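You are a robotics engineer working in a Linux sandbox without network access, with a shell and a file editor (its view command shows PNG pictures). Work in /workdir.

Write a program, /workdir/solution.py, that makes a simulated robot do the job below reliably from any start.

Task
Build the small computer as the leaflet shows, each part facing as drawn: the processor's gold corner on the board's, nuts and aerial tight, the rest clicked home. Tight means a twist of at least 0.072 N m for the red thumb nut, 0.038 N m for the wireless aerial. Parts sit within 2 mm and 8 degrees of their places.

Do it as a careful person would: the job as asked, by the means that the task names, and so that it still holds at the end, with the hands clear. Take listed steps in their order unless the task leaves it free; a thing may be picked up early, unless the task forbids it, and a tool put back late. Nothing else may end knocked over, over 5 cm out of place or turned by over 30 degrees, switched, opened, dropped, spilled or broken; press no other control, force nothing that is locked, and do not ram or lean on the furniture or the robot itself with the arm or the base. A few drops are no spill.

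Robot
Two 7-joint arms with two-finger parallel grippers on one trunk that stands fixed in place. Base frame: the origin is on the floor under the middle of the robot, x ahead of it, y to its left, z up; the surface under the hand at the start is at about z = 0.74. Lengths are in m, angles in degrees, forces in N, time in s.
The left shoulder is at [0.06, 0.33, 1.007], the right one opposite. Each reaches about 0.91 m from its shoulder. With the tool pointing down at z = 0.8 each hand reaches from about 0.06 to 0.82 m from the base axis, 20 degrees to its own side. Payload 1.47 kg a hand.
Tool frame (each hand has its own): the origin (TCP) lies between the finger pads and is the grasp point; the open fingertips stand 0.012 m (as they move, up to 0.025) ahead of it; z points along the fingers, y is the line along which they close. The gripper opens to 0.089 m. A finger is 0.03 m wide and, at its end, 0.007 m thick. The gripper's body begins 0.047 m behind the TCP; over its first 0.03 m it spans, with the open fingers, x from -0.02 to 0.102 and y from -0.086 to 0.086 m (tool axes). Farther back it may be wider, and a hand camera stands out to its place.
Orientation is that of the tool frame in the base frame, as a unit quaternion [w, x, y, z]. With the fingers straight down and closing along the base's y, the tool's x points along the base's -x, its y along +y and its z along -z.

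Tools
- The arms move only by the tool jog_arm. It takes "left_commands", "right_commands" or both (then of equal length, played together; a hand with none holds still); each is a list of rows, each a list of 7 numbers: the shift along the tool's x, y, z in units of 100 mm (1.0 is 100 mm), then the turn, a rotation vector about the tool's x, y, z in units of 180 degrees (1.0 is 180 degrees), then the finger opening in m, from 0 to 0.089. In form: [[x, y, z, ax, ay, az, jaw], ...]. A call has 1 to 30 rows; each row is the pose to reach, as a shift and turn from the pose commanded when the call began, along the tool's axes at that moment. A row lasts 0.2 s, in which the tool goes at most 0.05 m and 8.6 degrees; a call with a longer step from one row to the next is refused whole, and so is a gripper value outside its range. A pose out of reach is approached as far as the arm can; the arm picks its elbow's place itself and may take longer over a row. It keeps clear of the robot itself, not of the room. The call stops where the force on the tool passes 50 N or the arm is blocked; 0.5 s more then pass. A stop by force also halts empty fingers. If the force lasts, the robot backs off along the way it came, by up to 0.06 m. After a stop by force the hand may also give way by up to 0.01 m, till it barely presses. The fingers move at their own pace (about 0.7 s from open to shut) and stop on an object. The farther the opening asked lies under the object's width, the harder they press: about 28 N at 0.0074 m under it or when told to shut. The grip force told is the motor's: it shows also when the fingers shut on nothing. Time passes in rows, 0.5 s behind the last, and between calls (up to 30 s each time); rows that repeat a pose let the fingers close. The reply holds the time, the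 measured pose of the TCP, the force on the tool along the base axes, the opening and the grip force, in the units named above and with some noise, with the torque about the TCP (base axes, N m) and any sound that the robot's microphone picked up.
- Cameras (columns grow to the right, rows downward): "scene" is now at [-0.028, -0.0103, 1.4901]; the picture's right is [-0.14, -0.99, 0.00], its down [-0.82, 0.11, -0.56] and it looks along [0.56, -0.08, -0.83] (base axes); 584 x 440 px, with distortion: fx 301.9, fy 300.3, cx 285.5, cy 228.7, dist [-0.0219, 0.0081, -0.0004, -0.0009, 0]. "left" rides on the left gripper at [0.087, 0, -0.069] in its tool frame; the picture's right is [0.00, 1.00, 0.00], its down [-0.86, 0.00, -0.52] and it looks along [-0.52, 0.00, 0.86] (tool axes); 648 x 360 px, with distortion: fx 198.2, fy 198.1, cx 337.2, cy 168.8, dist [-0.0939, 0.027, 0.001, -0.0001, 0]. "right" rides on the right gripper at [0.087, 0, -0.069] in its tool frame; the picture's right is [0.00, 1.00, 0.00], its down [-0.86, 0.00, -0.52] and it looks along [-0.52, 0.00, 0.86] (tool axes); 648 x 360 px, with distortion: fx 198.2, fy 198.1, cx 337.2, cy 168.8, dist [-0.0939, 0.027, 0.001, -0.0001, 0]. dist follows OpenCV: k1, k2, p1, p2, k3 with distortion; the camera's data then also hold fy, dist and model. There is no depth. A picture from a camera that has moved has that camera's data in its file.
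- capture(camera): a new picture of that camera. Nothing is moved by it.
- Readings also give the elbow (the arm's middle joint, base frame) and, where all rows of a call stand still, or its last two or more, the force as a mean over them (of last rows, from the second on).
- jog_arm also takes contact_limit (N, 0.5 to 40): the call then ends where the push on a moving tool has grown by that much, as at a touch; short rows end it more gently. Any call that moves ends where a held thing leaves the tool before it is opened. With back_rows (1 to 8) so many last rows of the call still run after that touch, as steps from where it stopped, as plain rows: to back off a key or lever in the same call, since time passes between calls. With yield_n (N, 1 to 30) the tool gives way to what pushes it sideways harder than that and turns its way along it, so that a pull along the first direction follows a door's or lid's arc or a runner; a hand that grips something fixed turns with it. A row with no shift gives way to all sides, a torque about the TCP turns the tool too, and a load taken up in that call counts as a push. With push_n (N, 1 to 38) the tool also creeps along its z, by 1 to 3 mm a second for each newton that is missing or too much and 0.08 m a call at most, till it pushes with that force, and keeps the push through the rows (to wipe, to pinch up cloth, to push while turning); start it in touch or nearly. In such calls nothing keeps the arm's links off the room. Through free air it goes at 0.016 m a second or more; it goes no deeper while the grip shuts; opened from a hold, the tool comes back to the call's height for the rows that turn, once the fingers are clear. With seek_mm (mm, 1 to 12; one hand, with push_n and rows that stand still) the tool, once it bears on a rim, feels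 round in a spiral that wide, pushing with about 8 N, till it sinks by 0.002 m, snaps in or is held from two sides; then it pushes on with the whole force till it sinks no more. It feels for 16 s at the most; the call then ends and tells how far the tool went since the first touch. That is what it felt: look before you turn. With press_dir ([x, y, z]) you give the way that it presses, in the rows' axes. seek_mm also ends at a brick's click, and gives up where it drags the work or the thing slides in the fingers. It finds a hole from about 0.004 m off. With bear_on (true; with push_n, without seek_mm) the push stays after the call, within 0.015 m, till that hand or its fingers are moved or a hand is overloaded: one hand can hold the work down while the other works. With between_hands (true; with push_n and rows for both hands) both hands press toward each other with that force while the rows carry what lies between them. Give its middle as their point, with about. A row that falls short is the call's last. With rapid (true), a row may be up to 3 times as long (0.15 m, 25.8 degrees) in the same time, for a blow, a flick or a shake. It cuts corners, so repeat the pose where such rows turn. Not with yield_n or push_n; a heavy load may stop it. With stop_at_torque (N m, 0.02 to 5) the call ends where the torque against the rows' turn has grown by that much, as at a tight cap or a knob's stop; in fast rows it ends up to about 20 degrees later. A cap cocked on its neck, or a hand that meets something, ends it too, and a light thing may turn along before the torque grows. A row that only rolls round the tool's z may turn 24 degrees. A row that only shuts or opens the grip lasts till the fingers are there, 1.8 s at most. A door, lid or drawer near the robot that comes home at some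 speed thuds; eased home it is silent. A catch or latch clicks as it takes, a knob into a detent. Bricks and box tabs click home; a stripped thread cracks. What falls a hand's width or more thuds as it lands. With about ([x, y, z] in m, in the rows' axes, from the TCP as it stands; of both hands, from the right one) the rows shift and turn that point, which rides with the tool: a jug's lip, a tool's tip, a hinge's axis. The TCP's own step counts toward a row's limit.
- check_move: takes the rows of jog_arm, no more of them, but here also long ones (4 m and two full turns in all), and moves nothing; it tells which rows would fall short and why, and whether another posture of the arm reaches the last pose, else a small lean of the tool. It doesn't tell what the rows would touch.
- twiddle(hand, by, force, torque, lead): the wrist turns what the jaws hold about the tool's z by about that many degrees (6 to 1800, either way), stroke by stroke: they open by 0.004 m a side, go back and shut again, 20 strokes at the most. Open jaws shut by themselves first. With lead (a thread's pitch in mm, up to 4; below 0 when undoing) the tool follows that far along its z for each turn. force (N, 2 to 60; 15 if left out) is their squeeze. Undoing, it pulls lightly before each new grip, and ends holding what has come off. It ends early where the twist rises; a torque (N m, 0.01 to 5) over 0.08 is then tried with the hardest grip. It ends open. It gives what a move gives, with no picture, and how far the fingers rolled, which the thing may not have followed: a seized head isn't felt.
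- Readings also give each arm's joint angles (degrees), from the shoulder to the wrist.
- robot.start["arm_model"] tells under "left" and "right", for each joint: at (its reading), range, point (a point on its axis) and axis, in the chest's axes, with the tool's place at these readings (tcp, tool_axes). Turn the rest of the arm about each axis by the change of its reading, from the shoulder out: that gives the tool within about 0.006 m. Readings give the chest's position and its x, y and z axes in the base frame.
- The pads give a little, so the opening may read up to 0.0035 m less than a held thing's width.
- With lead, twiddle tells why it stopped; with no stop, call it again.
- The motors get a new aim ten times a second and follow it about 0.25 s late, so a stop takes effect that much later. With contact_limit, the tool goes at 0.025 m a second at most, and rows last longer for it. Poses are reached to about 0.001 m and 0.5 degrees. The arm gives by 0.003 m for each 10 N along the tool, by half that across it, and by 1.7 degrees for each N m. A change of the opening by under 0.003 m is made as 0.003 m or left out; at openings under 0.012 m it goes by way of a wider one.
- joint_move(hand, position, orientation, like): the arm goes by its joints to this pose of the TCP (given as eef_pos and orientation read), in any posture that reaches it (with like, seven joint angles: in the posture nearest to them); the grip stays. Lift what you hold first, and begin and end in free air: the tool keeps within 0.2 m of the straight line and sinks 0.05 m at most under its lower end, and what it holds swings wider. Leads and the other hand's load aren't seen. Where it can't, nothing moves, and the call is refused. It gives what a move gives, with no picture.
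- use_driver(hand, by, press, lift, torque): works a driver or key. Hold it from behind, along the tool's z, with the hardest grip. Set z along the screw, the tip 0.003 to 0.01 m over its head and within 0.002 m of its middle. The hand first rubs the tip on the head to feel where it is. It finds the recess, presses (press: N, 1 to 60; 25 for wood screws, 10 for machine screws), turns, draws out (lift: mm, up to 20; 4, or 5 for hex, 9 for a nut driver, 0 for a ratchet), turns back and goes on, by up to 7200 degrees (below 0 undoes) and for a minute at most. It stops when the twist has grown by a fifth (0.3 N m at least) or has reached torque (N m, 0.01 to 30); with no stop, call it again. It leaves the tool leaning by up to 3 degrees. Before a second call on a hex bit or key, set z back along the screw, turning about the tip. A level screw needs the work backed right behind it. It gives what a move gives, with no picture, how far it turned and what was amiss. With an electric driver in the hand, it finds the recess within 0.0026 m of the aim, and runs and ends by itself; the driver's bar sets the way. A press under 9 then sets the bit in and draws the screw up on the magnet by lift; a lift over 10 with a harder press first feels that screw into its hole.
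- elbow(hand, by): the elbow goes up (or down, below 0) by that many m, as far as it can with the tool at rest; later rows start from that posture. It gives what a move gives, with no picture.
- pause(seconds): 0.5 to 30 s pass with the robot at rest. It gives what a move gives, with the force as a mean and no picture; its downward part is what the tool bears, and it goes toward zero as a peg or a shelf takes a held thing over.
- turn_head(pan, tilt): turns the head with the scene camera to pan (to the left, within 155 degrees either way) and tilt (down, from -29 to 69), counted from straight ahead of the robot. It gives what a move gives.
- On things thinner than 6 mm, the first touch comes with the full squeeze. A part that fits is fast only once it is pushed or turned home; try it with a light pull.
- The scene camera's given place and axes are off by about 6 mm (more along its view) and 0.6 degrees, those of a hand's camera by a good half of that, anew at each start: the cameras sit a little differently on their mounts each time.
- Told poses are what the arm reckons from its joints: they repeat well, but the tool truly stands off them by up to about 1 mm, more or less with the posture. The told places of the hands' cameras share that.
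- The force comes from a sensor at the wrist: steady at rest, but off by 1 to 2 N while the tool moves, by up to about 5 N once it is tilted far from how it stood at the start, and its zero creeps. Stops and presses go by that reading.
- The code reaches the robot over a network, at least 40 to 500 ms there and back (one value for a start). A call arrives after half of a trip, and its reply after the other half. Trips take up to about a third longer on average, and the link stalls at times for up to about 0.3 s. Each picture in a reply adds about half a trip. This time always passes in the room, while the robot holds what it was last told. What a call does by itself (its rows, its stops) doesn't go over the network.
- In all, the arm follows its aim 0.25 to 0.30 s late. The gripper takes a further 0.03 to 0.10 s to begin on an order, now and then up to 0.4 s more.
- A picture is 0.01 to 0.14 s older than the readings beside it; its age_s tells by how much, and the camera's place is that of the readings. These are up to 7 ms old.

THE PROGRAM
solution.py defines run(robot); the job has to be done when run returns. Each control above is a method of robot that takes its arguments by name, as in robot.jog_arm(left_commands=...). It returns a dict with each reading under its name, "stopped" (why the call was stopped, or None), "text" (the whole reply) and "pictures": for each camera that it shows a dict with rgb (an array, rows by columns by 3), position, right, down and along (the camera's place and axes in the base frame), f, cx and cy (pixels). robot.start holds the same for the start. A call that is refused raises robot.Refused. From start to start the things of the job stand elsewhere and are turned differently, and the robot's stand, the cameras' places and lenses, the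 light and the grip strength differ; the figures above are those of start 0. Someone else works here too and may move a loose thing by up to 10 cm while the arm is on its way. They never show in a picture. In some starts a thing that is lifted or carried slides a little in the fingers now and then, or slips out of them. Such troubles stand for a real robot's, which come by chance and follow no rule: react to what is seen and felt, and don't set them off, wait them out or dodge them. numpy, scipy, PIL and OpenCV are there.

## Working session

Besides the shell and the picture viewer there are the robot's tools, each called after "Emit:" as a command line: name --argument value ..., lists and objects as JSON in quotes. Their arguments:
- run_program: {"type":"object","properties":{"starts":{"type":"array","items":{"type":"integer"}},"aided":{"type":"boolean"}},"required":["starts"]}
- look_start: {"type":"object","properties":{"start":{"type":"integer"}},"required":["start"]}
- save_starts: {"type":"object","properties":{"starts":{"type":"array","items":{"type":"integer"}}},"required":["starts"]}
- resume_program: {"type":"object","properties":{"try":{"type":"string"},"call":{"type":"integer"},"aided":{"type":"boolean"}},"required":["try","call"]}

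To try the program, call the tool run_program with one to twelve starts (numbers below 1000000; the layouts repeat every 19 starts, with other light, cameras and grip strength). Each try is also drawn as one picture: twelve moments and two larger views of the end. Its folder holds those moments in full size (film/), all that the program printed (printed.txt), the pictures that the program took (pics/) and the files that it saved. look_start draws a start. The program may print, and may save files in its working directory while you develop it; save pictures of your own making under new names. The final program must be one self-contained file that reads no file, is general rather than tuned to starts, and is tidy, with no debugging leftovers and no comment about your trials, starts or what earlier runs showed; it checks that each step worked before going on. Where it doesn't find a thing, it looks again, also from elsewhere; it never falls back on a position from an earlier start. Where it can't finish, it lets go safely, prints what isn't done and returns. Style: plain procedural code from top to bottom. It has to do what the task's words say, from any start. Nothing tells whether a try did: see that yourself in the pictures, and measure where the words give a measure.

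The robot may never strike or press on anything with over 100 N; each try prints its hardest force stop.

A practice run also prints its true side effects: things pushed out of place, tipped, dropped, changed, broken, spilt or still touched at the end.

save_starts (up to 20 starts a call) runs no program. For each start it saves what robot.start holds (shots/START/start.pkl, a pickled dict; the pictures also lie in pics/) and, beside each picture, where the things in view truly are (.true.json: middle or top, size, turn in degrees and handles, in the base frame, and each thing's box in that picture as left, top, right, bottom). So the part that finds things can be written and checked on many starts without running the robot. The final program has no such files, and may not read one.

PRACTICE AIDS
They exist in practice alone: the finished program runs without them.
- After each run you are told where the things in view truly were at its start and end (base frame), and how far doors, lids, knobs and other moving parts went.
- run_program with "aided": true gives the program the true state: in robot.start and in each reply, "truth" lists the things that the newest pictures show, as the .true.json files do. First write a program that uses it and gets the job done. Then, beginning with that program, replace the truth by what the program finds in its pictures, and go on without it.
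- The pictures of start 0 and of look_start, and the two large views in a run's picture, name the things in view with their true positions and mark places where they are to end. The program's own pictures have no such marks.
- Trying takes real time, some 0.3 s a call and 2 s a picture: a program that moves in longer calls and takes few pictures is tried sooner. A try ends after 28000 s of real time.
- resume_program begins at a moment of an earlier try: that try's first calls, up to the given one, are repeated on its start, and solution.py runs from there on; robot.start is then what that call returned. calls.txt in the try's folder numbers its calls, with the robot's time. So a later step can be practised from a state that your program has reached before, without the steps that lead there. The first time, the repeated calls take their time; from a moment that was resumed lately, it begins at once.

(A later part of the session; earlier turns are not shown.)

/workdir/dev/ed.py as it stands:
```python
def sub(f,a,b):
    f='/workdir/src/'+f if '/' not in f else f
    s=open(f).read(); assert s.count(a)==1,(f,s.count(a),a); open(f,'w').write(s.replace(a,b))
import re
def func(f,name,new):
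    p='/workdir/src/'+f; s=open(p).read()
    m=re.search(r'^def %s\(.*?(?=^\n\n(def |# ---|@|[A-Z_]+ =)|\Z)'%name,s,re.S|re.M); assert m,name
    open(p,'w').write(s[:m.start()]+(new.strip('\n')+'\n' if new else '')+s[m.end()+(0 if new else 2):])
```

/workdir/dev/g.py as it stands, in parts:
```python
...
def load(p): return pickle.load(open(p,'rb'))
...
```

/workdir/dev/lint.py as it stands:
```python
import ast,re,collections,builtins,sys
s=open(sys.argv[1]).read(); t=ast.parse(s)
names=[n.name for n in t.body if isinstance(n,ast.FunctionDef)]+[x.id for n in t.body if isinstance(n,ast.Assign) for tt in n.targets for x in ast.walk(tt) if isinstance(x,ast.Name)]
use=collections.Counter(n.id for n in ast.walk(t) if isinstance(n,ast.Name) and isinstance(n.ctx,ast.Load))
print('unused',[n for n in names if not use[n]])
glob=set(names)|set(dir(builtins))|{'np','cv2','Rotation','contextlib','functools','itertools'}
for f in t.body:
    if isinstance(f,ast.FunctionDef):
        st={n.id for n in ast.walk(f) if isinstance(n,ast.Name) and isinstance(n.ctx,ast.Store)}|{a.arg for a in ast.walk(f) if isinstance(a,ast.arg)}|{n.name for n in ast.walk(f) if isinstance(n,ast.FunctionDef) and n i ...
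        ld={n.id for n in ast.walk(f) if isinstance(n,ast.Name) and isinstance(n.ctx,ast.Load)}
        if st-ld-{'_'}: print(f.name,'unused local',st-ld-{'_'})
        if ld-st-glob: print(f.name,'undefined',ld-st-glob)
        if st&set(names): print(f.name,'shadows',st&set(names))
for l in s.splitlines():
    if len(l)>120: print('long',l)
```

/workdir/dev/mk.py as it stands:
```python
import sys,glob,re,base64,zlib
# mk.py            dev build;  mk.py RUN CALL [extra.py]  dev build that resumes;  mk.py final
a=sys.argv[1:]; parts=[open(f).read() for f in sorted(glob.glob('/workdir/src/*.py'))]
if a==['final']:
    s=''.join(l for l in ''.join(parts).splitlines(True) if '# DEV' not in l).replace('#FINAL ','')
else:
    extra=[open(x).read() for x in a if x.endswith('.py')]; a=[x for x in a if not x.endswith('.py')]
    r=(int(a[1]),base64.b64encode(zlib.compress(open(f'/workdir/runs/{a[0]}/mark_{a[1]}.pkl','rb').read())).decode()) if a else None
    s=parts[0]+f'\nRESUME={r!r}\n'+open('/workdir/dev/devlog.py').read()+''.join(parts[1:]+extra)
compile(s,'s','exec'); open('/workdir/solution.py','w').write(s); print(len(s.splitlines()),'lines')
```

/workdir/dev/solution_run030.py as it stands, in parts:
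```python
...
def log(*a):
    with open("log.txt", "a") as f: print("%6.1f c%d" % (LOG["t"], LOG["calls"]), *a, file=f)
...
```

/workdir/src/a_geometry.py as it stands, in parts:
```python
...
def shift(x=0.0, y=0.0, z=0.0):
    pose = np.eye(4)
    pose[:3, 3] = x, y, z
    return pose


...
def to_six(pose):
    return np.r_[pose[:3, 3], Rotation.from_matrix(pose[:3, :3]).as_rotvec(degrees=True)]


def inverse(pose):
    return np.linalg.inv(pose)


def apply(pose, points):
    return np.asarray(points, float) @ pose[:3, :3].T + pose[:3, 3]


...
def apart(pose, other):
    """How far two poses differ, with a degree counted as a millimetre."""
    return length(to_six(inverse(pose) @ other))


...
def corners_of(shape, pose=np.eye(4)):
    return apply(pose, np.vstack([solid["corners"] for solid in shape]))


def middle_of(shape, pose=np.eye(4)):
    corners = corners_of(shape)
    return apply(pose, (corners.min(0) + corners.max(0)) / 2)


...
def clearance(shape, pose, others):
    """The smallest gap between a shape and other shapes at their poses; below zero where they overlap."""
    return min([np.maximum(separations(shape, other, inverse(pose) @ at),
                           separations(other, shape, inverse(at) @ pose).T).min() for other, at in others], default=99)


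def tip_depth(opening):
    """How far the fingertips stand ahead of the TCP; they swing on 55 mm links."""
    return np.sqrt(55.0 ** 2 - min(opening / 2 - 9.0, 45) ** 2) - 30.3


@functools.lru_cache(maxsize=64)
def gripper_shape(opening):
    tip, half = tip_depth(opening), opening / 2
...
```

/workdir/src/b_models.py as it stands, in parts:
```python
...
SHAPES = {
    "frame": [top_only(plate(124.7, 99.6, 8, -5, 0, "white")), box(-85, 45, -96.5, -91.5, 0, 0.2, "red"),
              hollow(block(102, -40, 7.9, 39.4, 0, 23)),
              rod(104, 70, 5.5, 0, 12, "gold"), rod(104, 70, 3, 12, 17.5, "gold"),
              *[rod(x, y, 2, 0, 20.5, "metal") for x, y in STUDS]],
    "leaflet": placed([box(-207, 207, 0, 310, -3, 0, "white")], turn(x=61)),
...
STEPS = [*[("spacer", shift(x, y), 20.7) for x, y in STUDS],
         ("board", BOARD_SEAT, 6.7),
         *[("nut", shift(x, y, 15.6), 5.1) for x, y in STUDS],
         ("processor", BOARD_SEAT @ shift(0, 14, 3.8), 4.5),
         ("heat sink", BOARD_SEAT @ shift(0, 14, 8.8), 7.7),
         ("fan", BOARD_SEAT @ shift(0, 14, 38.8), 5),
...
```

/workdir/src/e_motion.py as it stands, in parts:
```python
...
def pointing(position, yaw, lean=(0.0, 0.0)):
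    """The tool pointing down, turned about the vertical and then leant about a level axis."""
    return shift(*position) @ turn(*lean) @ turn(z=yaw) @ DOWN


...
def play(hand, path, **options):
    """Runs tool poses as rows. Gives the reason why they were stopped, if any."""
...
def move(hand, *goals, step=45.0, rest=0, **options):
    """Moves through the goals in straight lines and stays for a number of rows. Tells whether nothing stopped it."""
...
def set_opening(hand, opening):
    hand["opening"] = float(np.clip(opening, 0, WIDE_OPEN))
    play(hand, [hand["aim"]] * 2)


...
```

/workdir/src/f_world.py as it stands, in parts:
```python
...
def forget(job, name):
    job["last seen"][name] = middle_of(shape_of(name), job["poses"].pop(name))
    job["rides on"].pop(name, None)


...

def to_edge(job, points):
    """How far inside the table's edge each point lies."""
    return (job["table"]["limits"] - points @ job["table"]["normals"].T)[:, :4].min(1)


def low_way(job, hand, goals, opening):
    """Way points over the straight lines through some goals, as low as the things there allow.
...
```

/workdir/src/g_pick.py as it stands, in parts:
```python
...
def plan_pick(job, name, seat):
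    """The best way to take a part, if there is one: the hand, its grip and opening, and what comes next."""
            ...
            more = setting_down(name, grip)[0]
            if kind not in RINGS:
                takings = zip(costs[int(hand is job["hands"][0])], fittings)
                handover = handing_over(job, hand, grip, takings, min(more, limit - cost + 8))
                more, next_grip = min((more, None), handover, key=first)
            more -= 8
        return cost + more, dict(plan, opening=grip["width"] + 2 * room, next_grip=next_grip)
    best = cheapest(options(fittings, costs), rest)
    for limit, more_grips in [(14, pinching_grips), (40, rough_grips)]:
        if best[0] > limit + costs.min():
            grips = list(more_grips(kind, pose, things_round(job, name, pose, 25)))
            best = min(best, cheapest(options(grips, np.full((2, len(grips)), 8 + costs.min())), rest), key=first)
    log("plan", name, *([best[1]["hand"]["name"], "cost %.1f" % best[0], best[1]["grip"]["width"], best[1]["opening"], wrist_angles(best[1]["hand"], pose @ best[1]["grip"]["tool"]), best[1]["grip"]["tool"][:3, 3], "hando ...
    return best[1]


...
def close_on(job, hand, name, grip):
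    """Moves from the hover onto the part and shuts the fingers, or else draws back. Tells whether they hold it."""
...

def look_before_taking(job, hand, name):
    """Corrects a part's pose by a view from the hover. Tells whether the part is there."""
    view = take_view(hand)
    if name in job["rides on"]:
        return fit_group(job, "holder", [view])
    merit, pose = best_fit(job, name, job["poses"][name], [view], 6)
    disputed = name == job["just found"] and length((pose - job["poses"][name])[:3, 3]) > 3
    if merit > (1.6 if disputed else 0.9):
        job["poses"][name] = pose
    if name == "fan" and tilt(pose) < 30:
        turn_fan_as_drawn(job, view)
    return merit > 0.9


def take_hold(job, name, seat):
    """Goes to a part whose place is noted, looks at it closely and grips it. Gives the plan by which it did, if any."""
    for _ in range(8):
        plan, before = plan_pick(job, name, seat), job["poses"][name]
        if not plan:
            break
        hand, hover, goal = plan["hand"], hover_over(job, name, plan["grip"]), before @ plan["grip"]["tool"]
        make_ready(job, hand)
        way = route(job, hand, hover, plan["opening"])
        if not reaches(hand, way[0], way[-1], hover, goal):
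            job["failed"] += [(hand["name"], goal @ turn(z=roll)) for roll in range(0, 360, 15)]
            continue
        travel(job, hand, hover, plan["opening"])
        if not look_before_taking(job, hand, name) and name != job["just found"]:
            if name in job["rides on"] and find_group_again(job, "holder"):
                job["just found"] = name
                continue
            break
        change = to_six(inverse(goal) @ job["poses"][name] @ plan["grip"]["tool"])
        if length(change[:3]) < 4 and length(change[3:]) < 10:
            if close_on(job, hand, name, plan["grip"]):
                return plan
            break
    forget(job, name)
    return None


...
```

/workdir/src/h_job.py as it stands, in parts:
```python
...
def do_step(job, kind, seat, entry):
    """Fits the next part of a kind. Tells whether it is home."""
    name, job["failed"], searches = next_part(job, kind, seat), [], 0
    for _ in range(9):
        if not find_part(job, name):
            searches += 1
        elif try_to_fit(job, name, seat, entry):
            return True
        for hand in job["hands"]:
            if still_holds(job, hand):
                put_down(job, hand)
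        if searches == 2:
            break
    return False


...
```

```bash
cd /workdir && grep -n -E "MARK step 1[6-9]|plan aerial|LOST|MISSED|closed aerial|sighted aerial|fit aerial" runs/038_start93/log.txt | cut -c1-170 | head -60; grep -H " rough" runs/03[5-8]*/log.txt | grep plan | cut -c6-150; ls runs/038_start93 | grep mark
```

```text
488:1119.3 c309 LOST processor
838:1592.7 c571 MARK step 16 aerial
839:1592.7 c571 plan aerial right cost 2.7 9 19.0 [-164.72   -0.12    0.04] [-0.    0.   72.52] fitting
848:1607.6 c579 closed aerial 9.1 9 [ 0.01 -0.05  0.22 -0.08  0.19  0.02] [-0.15  0.17  0.  ]
853:1614.2 c583 LOST aerial
886:1639.7 c599 sighted aerial 25 3.69 [ 508.43 -133.62  745.81] tilt 92
887:1639.7 c599 plan aerial right cost 14.8 12.2 22.2 [-123.05  -10.06    6.54] [21.31  0.54 19.62] handover
893:1654.4 c605 fit aerial [-0.56 -0.3  -0.14  0.   -0.    0.23] edges 0.66 colours 0.98
896:1659.8 c607 closed aerial 12.5 12.2 [-0.74 -0.15 -0.23 -0.24 -0.08 -0.21] [-0.58 -0.12 -0.08]
901:1667.1 c611 LOST aerial
942:1707.0 c635 sighted aerial 25 1.52 [536.21   9.   743.4 ] tilt 91
959:1707.0 c635 sighted aerial 50 3.17 [585.74 -61.05 745.61] tilt 92
1001:1758.0 c660 sighted aerial 25 3.56 [584.35 -60.44 746.11] tilt 92
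1002:1758.0 c660 plan aerial right cost 52.4 24 34.0 [-165.      6.47  -24.15] [ 21.78 -19.23   6.28] rough
1007:1774.8 c665 fit aerial [-0.48  0.66  0.07 -0.    0.   -0.21] edges 0.71 colours 0.97
1010:1779.5 c667 closed aerial 0.0 24 [ 0.08 -0.08 -0.24 -0.1   0.18  0.25] [ 0.19 -0.12 -0.57]
1012:1781.2 c668 MISSED aerial [ 0.08 -0.08 -0.24 -0.1   0.18  0.25]
1047:1810.5 c686 sighted aerial 25 2.96 [583.64 -46.9  748.54] tilt 89
1048:1810.5 c686 plan aerial right cost 55.7 17 27.0 [ 15.   -24.15  -6.47] [ 21.27 -15.84 100.81] rough
1052:1822.7 c690 fit aerial [-2.08 -0.24 -0.    0.    0.    3.88] edges 0.79 colours 0.98
1053:1822.7 c690 plan aerial right cost 47.1 32 42.0 [-15.   0.   0.] [ 16.77 -15.09  89.81] rough
1059:1831.4 c696 fit aerial [-0.04 -0.15  0.01  0.    0.   -0.41] edges 0.67 colours 0.99
1062:1836.6 c698 closed aerial 0.0 32 [-0.14 -0.22 -0.01 -0.33  0.16  0.12] [ 0.04 -0.63  0.2 ]
1064:1838.2 c699 MISSED aerial [-0.14 -0.22 -0.01 -0.33  0.16  0.12]
1100:1865.4 c718 sighted aerial 25 3.49 [584.51 -63.76 746.41] tilt 92
1101:1865.4 c718 plan aerial right cost 54.8 15 25.0 [-45.    17.68 -17.68] [ 24.82 -19.59  29.  ] rough
1108:1886.9 c725 fit aerial [ 0.09  4.36  0.   -0.    0.    0.59] edges 0.92 colours 0.97
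1109:1886.9 c725 plan aerial right cost 54.8 15 25.0 [-45.    17.68 -17.68] [ 24.82 -19.69  29.32] rough
1114:1893.3 c730 fit aerial [-0.19 -0.36 -0.    0.    0.   -0.01] edges 0.95 colours 0.96
1117:1898.4 c732 closed aerial 0.0 15 [ 0.19 -1.17  0.17 -0.18 -0.14 -0.07] [ 0.14  0.07 -2.5 ]
1119:1899.8 c733 MISSED aerial [ 0.19 -1.17  0.17 -0.18 -0.14 -0.07]
1155:1927.5 c752 sighted aerial 25 2.36 [588.24 -61.44 746.7 ] tilt 92
1156:1927.5 c752 plan aerial left cost 64.0 19 23.4 [ 30.   -21.65 -12.5 ] [ 27.57 -15.07  34.17] rough
1166:1951.3 c762 fit aerial [ 1.97 -0.84  0.    0.    0.    0.37] edges 0.88 colours 1.00
1169:1956.6 c764 closed aerial 0.0 19 [ 0.11 -0.39  0.44  0.05  0.18 -0.  ] [ 0.08 -1.17 -3.98]
1171:1958.0 c765 MISSED aerial [ 0.11 -0.39  0.44  0.05  0.18 -0.  ]
1211:1997.5 c788 sighted aerial 25 1.58 [591.58 -64.6  746.2 ] tilt 88
1228:1997.5 c788 sighted aerial 50 1.58 [591.56 -64.6  746.18] tilt 88
1245:1997.5 c788 sighted aerial 100 1.73 [532.43 -13.58 743.54] tilt 91
1277:2029.6 c803 sighted aerial 25 1.15 [534.67  13.86 743.49] tilt 90
1294:2029.6 c803 sighted aerial 50 1.13 [534.61  13.35 743.41] tilt 90
1311:2029.6 c803 sighted aerial 100 1.35 [474.63 -11.15 761.3 ] tilt 82
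1344:2062.4 c819 sighted aerial 130 2.04 [470.27 -17.31 758.83] tilt 92
1361:2062.4 c819 sighted aerial 250 2.01 [474.21 -24.27 763.78] tilt 94
1378:2062.4 c819 sighted aerial 250 1.76 [477.24  -0.86 766.54] tilt 81
1410:2096.9 c834 sighted aerial 25 0.90 [399.15  -4.45 796.15] tilt 62
1427:2096.9 c834 sighted aerial 50 1.40 [394.07  -4.91 776.56] tilt 94
1444:2096.9 c834 sighted aerial 100 1.29 [392.33  -5.72 776.89] tilt 93
1476:2130.9 c849 sighted aerial 25 1.30 [384.79  -6.45 779.14] tilt 104
1493:2130.9 c849 sighted aerial 50 1.39 [393.29  -7.01 777.93] tilt 98
1510:2130.9 c849 sighted aerial 100 1.48 [393.44  -7.01 777.68] tilt 99
1542:2164.4 c864 sighted aerial 25 1.17 [399.39  -2.93 777.74] tilt 108
1559:2164.4 c864 sighted aerial 50 1.29 [394.43  -5.38 775.96] tilt 78
1576:2164.4 c864 sighted aerial 100 0.78 [393.33   1.15 780.31] tilt 82
1608:2197.7 c879 sighted aerial 25 1.25 [391.64  -5.12 776.23] tilt 75
1625:2197.7 c879 sighted aerial 50 1.47 [387.75 -10.2  782.48] tilt 100
1642:2197.7 c879 sighted aerial 100 1.18 [391.43  -3.83 777.32] tilt 95
1674:2231.8 c894 sighted aerial 25 1.15 [444.31 -11.73 761.72] tilt 100
1691:2231.8 c894 sighted aerial 50 1.15 [393.09   0.84 775.32] tilt 93
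1708:2231.8 c894 sighted aerial 100 0.86 [391.6   -0.67 778.84] tilt 90
035_start57/log.txt:1047.0 c588 plan spacer 2 left cost 45.8 15 25.0 [270.   0.   0.] [-0.32 13.64  5.74] rough
035_start57/log.txt:1059.5 c603 plan spacer 2 left cost 45.5 16 26.0 [270.   0.  -0.] [-0.49 13.96  9.41] rough
035_start57/log.txt:1063.6 c608 plan spacer 2 left cost 49.5 15 25.0 [180.  25.  -0.] [17.4  17.37 23.66] rough
035_start57/log.txt:1071.5 c614 plan spacer 2 left cost 50.7 17 27.0 [210.   0.  -0.] [28.72  5.06 18.63] rough
035_start57/log.txt:2129.1 c1206 plan spacer 2 left cost 47.1 19 29.0 [120.    12.5  -21.65] [-11.31  24.61   7.26] rough
035_start57/log.txt:2135.9 c1211 plan spacer 2 left cost 50.7 18 28.0 [135.   0.   0.] [13.15 25.43 -0.08] rough
036_start70/log.txt: 713.1 c403 plan spacer 1 left cost 66.3 11 15.4 [120.    12.5  -21.65] [-5.41 18.1  33.7 ] rough
036_start70/log.txt: 733.4 c415 plan spacer 1 left cost 73.9 11 15.4 [120.    12.5  -21.65] [-5.41 18.1  33.7 ] rough
036_start70/log.txt: 876.6 c503 plan spacer 1 left cost 46.5 18 28.0 [270.   0.  -0.] [-11.88 -24.31  14.8 ] rough
036_start70/log.txt:1137.8 c643 plan spacer 1 left cost 54.2 14 24.0 [90.  0. -0.] [-7.26 10.51 28.55] rough
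036_start70/log.txt:1753.7 c968 plan spacer 1 right cost 53.5 14 24.0 [-210.    -21.65   12.5 ] [-25.46 -13.95   1.55] rough
036_start70/log.txt:1773.1 c974 plan spacer 1 right cost 44.9 19 29.0 [-180.   -0.   -0.] [-23.58 -11.22   2.61] rough
037_start78/log.txt: 306.7 c177 plan spacer 4 left cost 49.1 19 29.0 [90. 25. -0.] [ -3.   -30.08   6.19] rough
037_start78/log.txt: 360.5 c206 plan spacer 4 left cost 51.0 14 24.0 [270.  25.  -0.] [-17.17 -25.1    6.1 ] rough
037_start78/log.txt: 404.0 c232 plan spacer 4 left cost 55.1 13 23.0 [300.    21.65  12.5 ] [-26.05 -18.78   8.94] rough
037_start78/log.txt: 423.6 c240 plan spacer 4 left cost 59.2 12 22.0 [75.   24.15 -6.47] [-25.25 -19.96   9.08] rough
037_start78/log.txt: 438.4 c247 plan spacer 4 left cost 55.1 13 23.0 [300.    21.65  12.5 ] [-26.07 -18.75   8.94] rough
037_start78/log.txt: 453.1 c254 plan spacer 4 left cost 56.0 12 22.0 [75.   24.15 -6.47] [-25.27 -19.94   9.07] rough
037_start78/log.txt: 467.9 c261 plan spacer 4 left cost 55.9 17 27.0 [300.    21.65  12.5 ] [-26.18 -18.43   8.95] rough
037_start78/log.txt: 482.8 c268 plan spacer 4 left cost 56.1 12 22.0 [75.   24.15 -6.47] [-25.28 -19.91   9.06] rough
037_start78/log.txt: 497.6 c275 plan spacer 4 left cost 55.1 14 24.0 [300.    21.65  12.5 ] [-26.28 -18.49   8.8 ] rough
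037_start78/log.txt: 512.4 c282 plan spacer 4 left cost 55.5 13 23.0 [75.   24.15 -6.47] [-25.16 -20.1    9.05] rough
037_start78/log.txt: 553.7 c307 plan spacer 4 left cost 54.2 13 23.0 [300.    21.65  12.5 ] [-16.83 -27.93   7.47] rough
037_start78/log.txt: 563.3 c312 plan spacer 4 left cost 56.5 12 22.0 [75.   24.15 -6.47] [-18.44 -26.77   7.36] rough
037_start78/log.txt: 578.4 c319 plan spacer 4 left cost 55.1 15 25.0 [285.    24.15   6.47] [-16.11 -25.79   6.1 ] rough
037_start78/log.txt: 593.2 c326 plan spacer 4 left cost 60.4 16 26.0 [ 45.    17.68 -17.68] [-18.7  -26.78   7.7 ] rough
037_start78/log.txt: 610.0 c334 plan spacer 4 left cost 54.5 14 24.0 [285.    24.15   6.47] [-16.11 -25.36   5.96] rough
037_start78/log.txt: 626.4 c342 plan spacer 4 left cost 55.7 13 23.0 [75.   24.15 -6.47] [-18.78 -26.53   7.43] rough
037_start78/log.txt: 641.1 c349 plan spacer 4 left cost 55.1 13 23.0 [270.  25.   0.] [-16.85 -25.24   6.16] rough
037_start78/log.txt: 655.3 c356 plan spacer 4 left cost 60.4 17 27.0 [225.    17.68 -17.68] [-18.66 -26.74   7.71] rough
037_start78/log.txt: 697.9 c383 plan spacer 4 left cost 53.0 13 23.0 [285.    24.15   6.47] [21.29 21.08  9.13] rough
037_start78/log.txt: 727.9 c397 plan spacer 4 left cost 52.9 13 23.0 [285.    24.15   6.47] [21.33 21.06  9.12] rough
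037_start78/log.txt: 738.4 c403 plan spacer 4 left cost 56.7 13 23.0 [75.   24.15 -6.47] [21.94 23.63  8.16] rough
037_start78/log.txt: 752.9 c410 plan spacer 4 left cost 53.1 13 23.0 [285.    24.15   6.47] [21.18 21.16  9.14] rough
037_start78/log.txt: 767.3 c417 plan spacer 4 left cost 58.2 13 23.0 [75.   24.15 -6.47] [21.97 23.57  8.15] rough
037_start78/log.txt: 781.8 c424 plan spacer 4 left cost 54.5 15 25.0 [285.    24.15   6.47] [21.26 20.89  9.41] rough
037_start78/log.txt: 796.2 c431 plan spacer 4 left cost 59.5 18 22.4 [195.    24.15   6.47] [ 8.79 26.6   0.12] rough
037_start78/log.txt: 834.2 c455 plan spacer 4 left cost 54.5 13 23.0 [300.    21.65  12.5 ] [-29.   -14.21   7.65] rough
037_start78/log.txt: 854.2 c463 plan spacer 4 left cost 55.7 13 23.0 [75.   24.15 -6.47] [-28.06 -16.06   7.95] rough
037_start78/log.txt: 869.0 c470 plan spacer 4 left cost 53.0 13 23.0 [285.    24.15   6.47] [-26.7  -13.82   8.73] rough
037_start78/log.txt: 883.5 c477 plan spacer 4 left cost 59.3 13 23.0 [75.   24.15 -6.47] [-28.02 -16.15   7.88] rough
037_start78/log.txt: 898.2 c484 plan spacer 4 left cost 54.4 15 25.0 [285.    24.15   6.47] [-26.72 -13.69   8.91] rough
037_start78/log.txt: 912.6 c491 plan spacer 4 left cost 59.5 12 22.0 [75.   24.15 -6.47] [-28.22 -15.66   7.78] rough
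037_start78/log.txt: 927.0 c498 plan spacer 4 left cost 53.9 17 21.4 [180.  25.  -0.] [-15.48 -24.83  -1.47] rough
037_start78/log.txt: 937.7 c504 plan spacer 4 left cost 53.4 15 25.0 [285.    24.15   6.47] [-26.69 -13.75   8.95] rough
037_start78/log.txt: 972.6 c527 plan spacer 4 left cost 54.7 13 23.0 [285.    24.15   6.47] [-22.67  20.02   5.8 ] rough
037_start78/log.txt: 992.2 c535 plan spacer 4 left cost 55.9 15 25.0 [75.   24.15 -6.47] [-23.22  22.5    6.78] rough
037_start78/log.txt:1006.8 c542 plan spacer 4 left cost 52.9 13 23.0 [285.    24.15   6.47] [-22.64  20.05   5.81] rough
037_start78/log.txt:1021.5 c549 plan spacer 4 left cost 56.4 15 25.0 [75.   24.15 -6.47] [-23.22  22.5    6.79] rough
037_start78/log.txt:1036.2 c556 plan spacer 4 left cost 53.1 13 23.0 [285.    24.15   6.47] [-22.25  20.06   5.71] rough
037_start78/log.txt:1051.0 c563 plan spacer 4 left cost 59.1 14 24.0 [75.   24.15 -6.47] [-23.21  22.58   6.89] rough
037_start78/log.txt:1065.9 c570 plan spacer 4 left cost 53.2 13 23.0 [285.    24.15   6.47] [-22.27  20.04   5.7 ] rough
037_start78/log.txt:1080.7 c577 plan spacer 4 left cost 57.5 16 26.0 [75.   24.15 -6.47] [-23.15  22.78   7.08] rough
038_start93/log.txt:1758.0 c660 plan aerial right cost 52.4 24 34.0 [-165.      6.47  -24.15] [ 21.78 -19.23   6.28] rough
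038_start93/log.txt:1810.5 c686 plan aerial right cost 55.7 17 27.0 [ 15.   -24.15  -6.47] [ 21.27 -15.84 100.81] rough
038_start93/log.txt:1822.7 c690 plan aerial right cost 47.1 32 42.0 [-15.   0.   0.] [ 16.77 -15.09  89.81] rough
038_start93/log.txt:1865.4 c718 plan aerial right cost 54.8 15 25.0 [-45.    17.68 -17.68] [ 24.82 -19.59  29.  ] rough
038_start93/log.txt:1886.9 c725 plan aerial right cost 54.8 15 25.0 [-45.    17.68 -17.68] [ 24.82 -19.69  29.32] rough
038_start93/log.txt:1927.5 c752 plan aerial left cost 64.0 19 23.4 [ 30.   -21.65 -12.5 ] [ 27.57 -15.07  34.17] rough
mark_115.pkl
mark_139.pkl
mark_161.pkl
mark_186.pkl
mark_209.pkl
mark_242.pkl
mark_268.pkl
mark_296.pkl
mark_344.pkl
mark_375.pkl
mark_406.pkl
mark_433.pkl
mark_483.pkl
mark_543.pkl
mark_571.pkl
mark_81.pkl
mark_98.pkl
```

```bash
cd /workdir/dev && cp -r ../src src_v2 && PYTHONPATH=. python3 - <<'E'
from ed import *
func('f_world.py','to_edge','''def to_edge(job, points):
    """How far each point is from where a part could get lost: over the table's edge or under the leaflet's foot."""
    x, y, _ = apply(inverse(job["poses"]["leaflet"]), points).T
    to_foot = np.hypot(np.maximum(abs(x) - 207, 0), np.minimum(y, 0))
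    return np.minimum((job["table"]["limits"] - points @ job["table"]["normals"].T)[:, :4].min(1), to_foot + 60)
''')
sub('g_pick.py','''@functools.lru_cache(maxsize=64)
def open_hand''','''def dragging_grips(kind, pose, others):
    """Places for the shut fingertips on a part that lies against something, to roll it away along the tool's x."""
    shape = SHAPES[kind]
    top = np.r_[middle_of(shape[:1], pose)[:2], corners_of(shape[:1], pose)[:, 2].max()]
    for yaw, slide in itertools.product(range(0, 360, 10), (0, 4, 8, 11)):
        tool = pointing(top, yaw) @ shift(slide, 0, -tip_depth(0))
        gain = clearance(shape, shift(*10 * tool[:3, 0]) @ pose, others) - clearance(shape, pose, others)
        if gain > 5:
            yield {"tool": inverse(pose) @ tool, "width": 0, "shaky": 42 - 2 * gain + slide / 2, "use": "drag",
                   "stroke": 2 * (15 - slide)}


@functools.lru_cache(maxsize=64)
def open_hand''')
sub('g_pick.py','[(14, pinching_grips), (40, rough_grips)]','[(14, pinching_grips), (40, rough_grips), (40, dragging_grips)]')
sub('g_pick.py','''def look_before_taking(''','''def drag_out(job, hand, name, grip):
    """Bears lightly on a part with the shut fingertips and draws it toward the open."""
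    goal = job["poses"][name] @ grip["tool"]
    set_opening(hand, 0)
    move(hand, shift(z=6) @ goal, shift(z=-2) @ goal, step=2, contact_limit=2.5)
    if apart(hand["pose"], goal) < 3:
        play(hand, [hand["aim"] @ shift(x) for x in range(0, grip["stroke"] + 1, 2)], push_n=3)
    log("dragged", name, to_six(inverse(goal) @ hand["pose"]), hand["force"])  # DEV
    move(hand, shift(z=30) @ hand["aim"], step=10)
    job["failed"].append((hand["name"], goal))


def look_before_taking(''')
sub('g_pick.py','''            if close_on(job, hand, name, plan["grip"]):
                return plan
''','''            if plan["grip"]["use"] == "drag":
                drag_out(job, hand, name, plan["grip"])
            elif close_on(job, hand, name, plan["grip"]):
                return plan
''')
E
cd /workdir; grep -n -A14 "^def clearance\|^def apart" src/a_geometry.py | cut -d- -f2-; python3 dev/mk.py; cd dev; export OMP_NUM_THREADS=1; python3 - <<'E'
from p1 import *
job,ex=pickle.load(open('/workdir/runs/038_start93/mark_571.pkl','rb'))
d=load(sorted(glob.glob('/workdir/runs/038_start93/snap_09[4-9]*'))[1])
print(d['poses'].get('aerial'))
forget(job,'aerial'); job['last seen']['aerial']=np.array([578,-15,746.])
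pickle.dump((job,ex),open('/workdir/runs/038_start93/mark_660.pkl','wb'))
sf.log=print
for f in sorted(glob.glob('/workdir/runs/038_start93/snap_*aerial*')):
    d=load(f); p=d['poses'].get('aerial')
    if p is not None and p[0,3]>570:
        job['poses']['aerial']=p; job['failed']=[]
        t=time.time(); pl=plan_pick(job,'aerial',STEPS[16][1]); print(f[-18:],pl['grip'].get('stroke'),'%.0fs'%(time.time()-t))
E
```

```text
52:def apart(pose, other):
    """How far two poses differ, with a degree counted as a millimetre."""
    return length(to_six(inverse(pose) @ other))


def square_to(vector, axis):
    """The direction of the part of a vector that is square to a unit axis."""
    return unit(vector - axis * np.dot(vector, axis))


def tilt(pose):
    return np.degrees(np.arctan2(length(pose[:2, 2]), pose[2, 2]))


def heading(pose):
-
172:def clearance(shape, pose, others):
    """The smallest gap between a shape and other shapes at their poses; below zero where they overlap."""
    return min([np.maximum(separations(shape, other, inverse(pose) @ at),
                           separations(other, shape, inverse(at) @ pose).T).min() for other, at in others], default=99)


def tip_depth(opening):
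    """How far the fingertips stand ahead of the TCP; they swing on 55 mm links."""
    return np.sqrt(55.0 ** 2 - min(opening / 2 - 9.0, 45) ** 2) - 30.3


@functools.lru_cache(maxsize=64)
def gripper_shape(opening):
    tip, half = tip_depth(opening), opening / 2
    solids = [box(-22, 22, -45, 45, -80, -45), box(-38, 38, -52, 52, -220, -80)]
2225 lines
None
plan aerial right cost 42.5 0 10.0 [-10.  -0.  -0.] [ 29.76 -10.21  11.25] drag
nap_094_aerial.pkl 14 1s
plan aerial right cost 42.1 0 10.0 [-10.  -0.  -0.] [ 29.07 -11.26  13.1 ] drag
nap_099_aerial.pkl 14 1s
plan aerial right cost 42.2 0 10.0 [-10.  -0.  -0.] [ 29.08 -11.14  13.62] drag
nap_100_aerial.pkl 14 1s
plan aerial right cost 43.1 0 10.0 [-10.  -0.  -0.] [30.28 -8.26 11.56] drag
nap_105_aerial.pkl 14 1s
plan aerial right cost 43.3 0 10.0 [-10.  -0.  -0.] [ 30.26 -11.2   12.2 ] drag
nap_106_aerial.pkl 8 1s
plan aerial left cost 48.4 0 10.0 [ 0. -0. -0.] [31.44 -7.3  10.3 ] drag
nap_111_aerial.pkl 8 1s
```

```bash
cd /workdir && python3 dev/mk.py 038_start93 660 && sed -n '658,663p' runs/038_start93/calls.txt | cut -c1-120
```

```text
2225 lines
658 1756.2 s elbow
659 1758.0 s jog_arm
660 1758.2 s capture
661 1763.8 s check_move
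662 1767.1 s jog_arm
663 1770.2 s jog_arm
```

Emit:
resume_program --try "038_start93" --call 660

```text
start 93: the program ran to its end; ended at 2176 s after 182 calls; force stops 0; side effects: none; picture: runs/039_start93/film.png
truly, at the start (base frame, m): open computer frame middle [0.407, 0.004, 0.757], turned -4.0 degrees; blue mainboard middle [0.432, 0.23, 0.781], turned -90.0 degrees; new processor middle [0.272, -0.205, 0.756], turned -90.0 degrees; black spacer middle [0.235, 0.071, 0.747], turned 45.0 degrees; black spacer middle [0.243, 0.119, 0.747], turned 74.0 degrees; black spacer middle [0.296, 0.397, 0.747], turned 136.0 degrees; black spacer middle [0.223, 0.208, 0.747], turned -117.0 degrees; red thumb nut middle [0.238, 0.0, 0.746], turned -146.0 degrees; red thumb nut middle [0.274, 0.176, 0.746], turned 84.0 degrees; red thumb nut middle [0.285, 0.337, 0.746], turned -88.0 degrees; red thumb nut middle [0.338, 0.35, 0.746], turned 67.0 degrees; short memory module middle [0.363, -0.235, 0.761], turned -90.0 degrees; short memory module middle [0.409, -0.235, 0.761], turned -90.0 degrees; finned heat sink middle [0.266, -0.386, 0.757], turned 58.0 degrees; small cooling fan middle [0.394, -0.474, 0.747], turned 91.0 degrees; yellow power module middle [0.475, -0.215, 0.764], turned -90.0 degrees
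truly, at the end (base frame, m): open computer frame middle [0.408, 0.009, 0.757], turned -4.0 degrees; blue mainboard middle [0.389, 0.01, 0.782], turned -4.0 degrees; black spacer middle [0.306, -0.061, 0.759], turned -19.0 degrees; black spacer middle [0.459, -0.072, 0.759], turned 69.0 degrees; red thumb nut middle [0.306, -0.061, 0.774], turned -62.0 degrees; red thumb nut middle [0.459, -0.072, 0.774], turned 147.0 degrees; red thumb nut middle [0.317, 0.093, 0.774], turned -60.0 degrees; red thumb nut middle [0.471, 0.081, 0.774], turned 107.0 degrees; short memory module middle [0.386, -0.03, 0.785], turned -4.0 degrees; short memory module middle [0.384, -0.054, 0.785], turned -4.0 degrees; finned heat sink middle [0.39, 0.024, 0.794], turned -4.0 degrees; small cooling fan middle [0.39, 0.024, 0.814], turned -4.0 degrees; yellow power module middle [0.453, 0.005, 0.79], turned -4.0 degrees; red graphics card middle [0.33, 0.018, 0.805], turned -4.0 degrees; slim system drive middle [0.507, -0.039, 0.805], turned -4.0 degrees; wireless aerial middle [0.517, 0.071, 0.816], turned -38.0 degrees
The computer is built.
```

```bash
cd /workdir && grep -n -E "plan aerial|LOST|MISSED|closed aerial|sighted aerial|fit aerial|dragged" -B0 runs/039_start93/log.txt | cut -c1-170 | head -40; grep -B3 "dragged" runs/039_start93/log.txt | cut -c1-220
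```

```text
34:1781.4 c676 sighted aerial 25 3.37 [584.4  -60.36 746.42] tilt 92
--
66:1806.8 c691 sighted aerial 25 3.39 [584.2  -60.29 746.38] tilt 92
67:1806.8 c691 plan aerial right cost 42.2 0 10.0 [-10.  -0.  -0.] [30.48 -7.82 11.27] drag
--
71:1816.8 c695 fit aerial [-0.1   3.69 -0.03 -0.    0.    0.09] edges 0.95 colours 0.95
--
75:1825.2 c698 dragged aerial [12.16 -1.21  0.49  0.21 -0.25 -0.04] [-1.02 -2.88 -3.19]
--
111:1852.2 c717 sighted aerial 25 3.49 [575.46 -60.09 746.62] tilt 92
112:1852.2 c717 plan aerial left cost 41.6 0 10.0 [ 0. -0. -0.] [30.37  2.47  9.73] drag
--
122:1876.3 c727 fit aerial [ 1.38 -0.69  0.    0.   -0.    0.18] edges 0.92 colours 1.00
--
126:1886.0 c730 dragged aerial [29.64  0.64  1.6   0.12 -0.23 -0.05] [-1.41  0.39 -2.8 ]
--
169:1930.8 c756 sighted aerial 25 3.77 [564.44 -59.11 746.33] tilt 92
170:1930.8 c756 plan aerial right cost 15.7 12.2 16.6 [-89.46  -0.     0.  ] [19.11 -0.14 15.23] handover
--
175:1944.9 c761 fit aerial [-0.37 -0.16 -0.08 -0.   -0.    0.22] edges 0.80 colours 0.99
--
178:1949.8 c763 closed aerial 12.5 12.2 [ 0.45  0.53 -0.61  0.08 -0.08 -0.12] [-0.5  -0.31  0.2 ]
--
193:1975.3 c775 closed aerial 9.1 9 [-0.22  0.14  0.19 -0.08  0.03 -0.18] [ 1.12  0.05 -1.87]
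1818.7 c696   mv r [576.  -97.8 799.5] err [ 0.1   0.01 -0.28  0.09  0.07  0.23] F [ 0.09 -0.63  0.1 ] w 0.0  
1822.8 c697   mv r [576.  -94.2 775.4] err [-0.57  0.31 -1.51  0.12  0.1  -0.16] F [-0.17 -0.38  0.  ] w 0.0 {'contact_limit': 2.5} {'stopped': 'in row 15 (right hand): the force on the tool changed by as much as was ask
1825.2 c698   mv r [562.4 -91.7 776.9] err [-1.67 -1.31  0.01  0.17 -0.28  0.  ] F [-1.02 -2.88 -3.19] w 0.0 {'push_n': 3} 
1825.2 c698 dragged aerial [12.16 -1.21  0.49  0.21 -0.25 -0.04] [-1.02 -2.88 -3.19]
--
1878.1 c728   mv l [575.  -99.  800.2] err [-0.12  0.08 -0.3   0.24 -0.08 -0.  ] F [-0.8  0.9 -0.2] w 0.0  
1882.0 c729   mv l [576.4 -99.7 776.1] err [-0.16  0.15 -0.6   0.12 -0.11 -0.16] F [-0.91  0.69 -1.1 ] w 0.0 {'contact_limit': 2.5} 
1886.0 c730   mv l [546.4 -99.9 776.2] err [-0.36  0.65 -0.34  0.08 -0.19 -0.  ] F [-1.41  0.39 -2.8 ] w 0.0 {'push_n': 3} 
1886.0 c730 dragged aerial [29.64  0.64  1.6   0.12 -0.23 -0.05] [-1.41  0.39 -2.8 ]
```

```bash
cd /workdir/dev && PYTHONPATH=. python3 - <<'E'
from ed import *
sub('h_job.py','for _ in range(9):\n        if not find_part','for _ in range(12):\n        if not find_part')
E
cd /workdir && python3 dev/mk.py final && python3 dev/lint.py solution.py; grep -n "log(\|DEV\|RESUME\|pickle\|open(" solution.py | head; head -40 solution.py; cp solution.py dev/solution_final1.py
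```

```text
2142 lines
unused ['run']
568:    tint = np.stack([np.log(level + 10), *[(rgb[..., k] - rgb[..., 1]) / (level + 25) for k in (0, 2)]], -1)
652:        logs.append(np.log(0.05 + 0.95 * share / int(cells.sum())))
"""Builds the small computer of the leaflet with a two-armed robot.

Lengths are in mm and angles in degrees. A pose is a 4 x 4 matrix in the base frame.
"""
import contextlib
import functools
import itertools

import cv2
import numpy as np
from scipy.spatial.transform import Rotation

# ---------------------------------------------------------------- poses


def shift(x=0.0, y=0.0, z=0.0):
    pose = np.eye(4)
    pose[:3, 3] = x, y, z
    return pose


def turn(x=0.0, y=0.0, z=0.0):
    pose = np.eye(4)
    pose[:3, :3] = cv2.Rodrigues(np.radians([x, y, z]))[0]
    return pose


def from_six(six):
    return shift(*six[:3]) @ turn(*six[3:6])


def to_six(pose):
    return np.r_[pose[:3, 3], Rotation.from_matrix(pose[:3, :3]).as_rotvec(degrees=True)]


def inverse(pose):
    return np.linalg.inv(pose)


def apply(pose, points):
```

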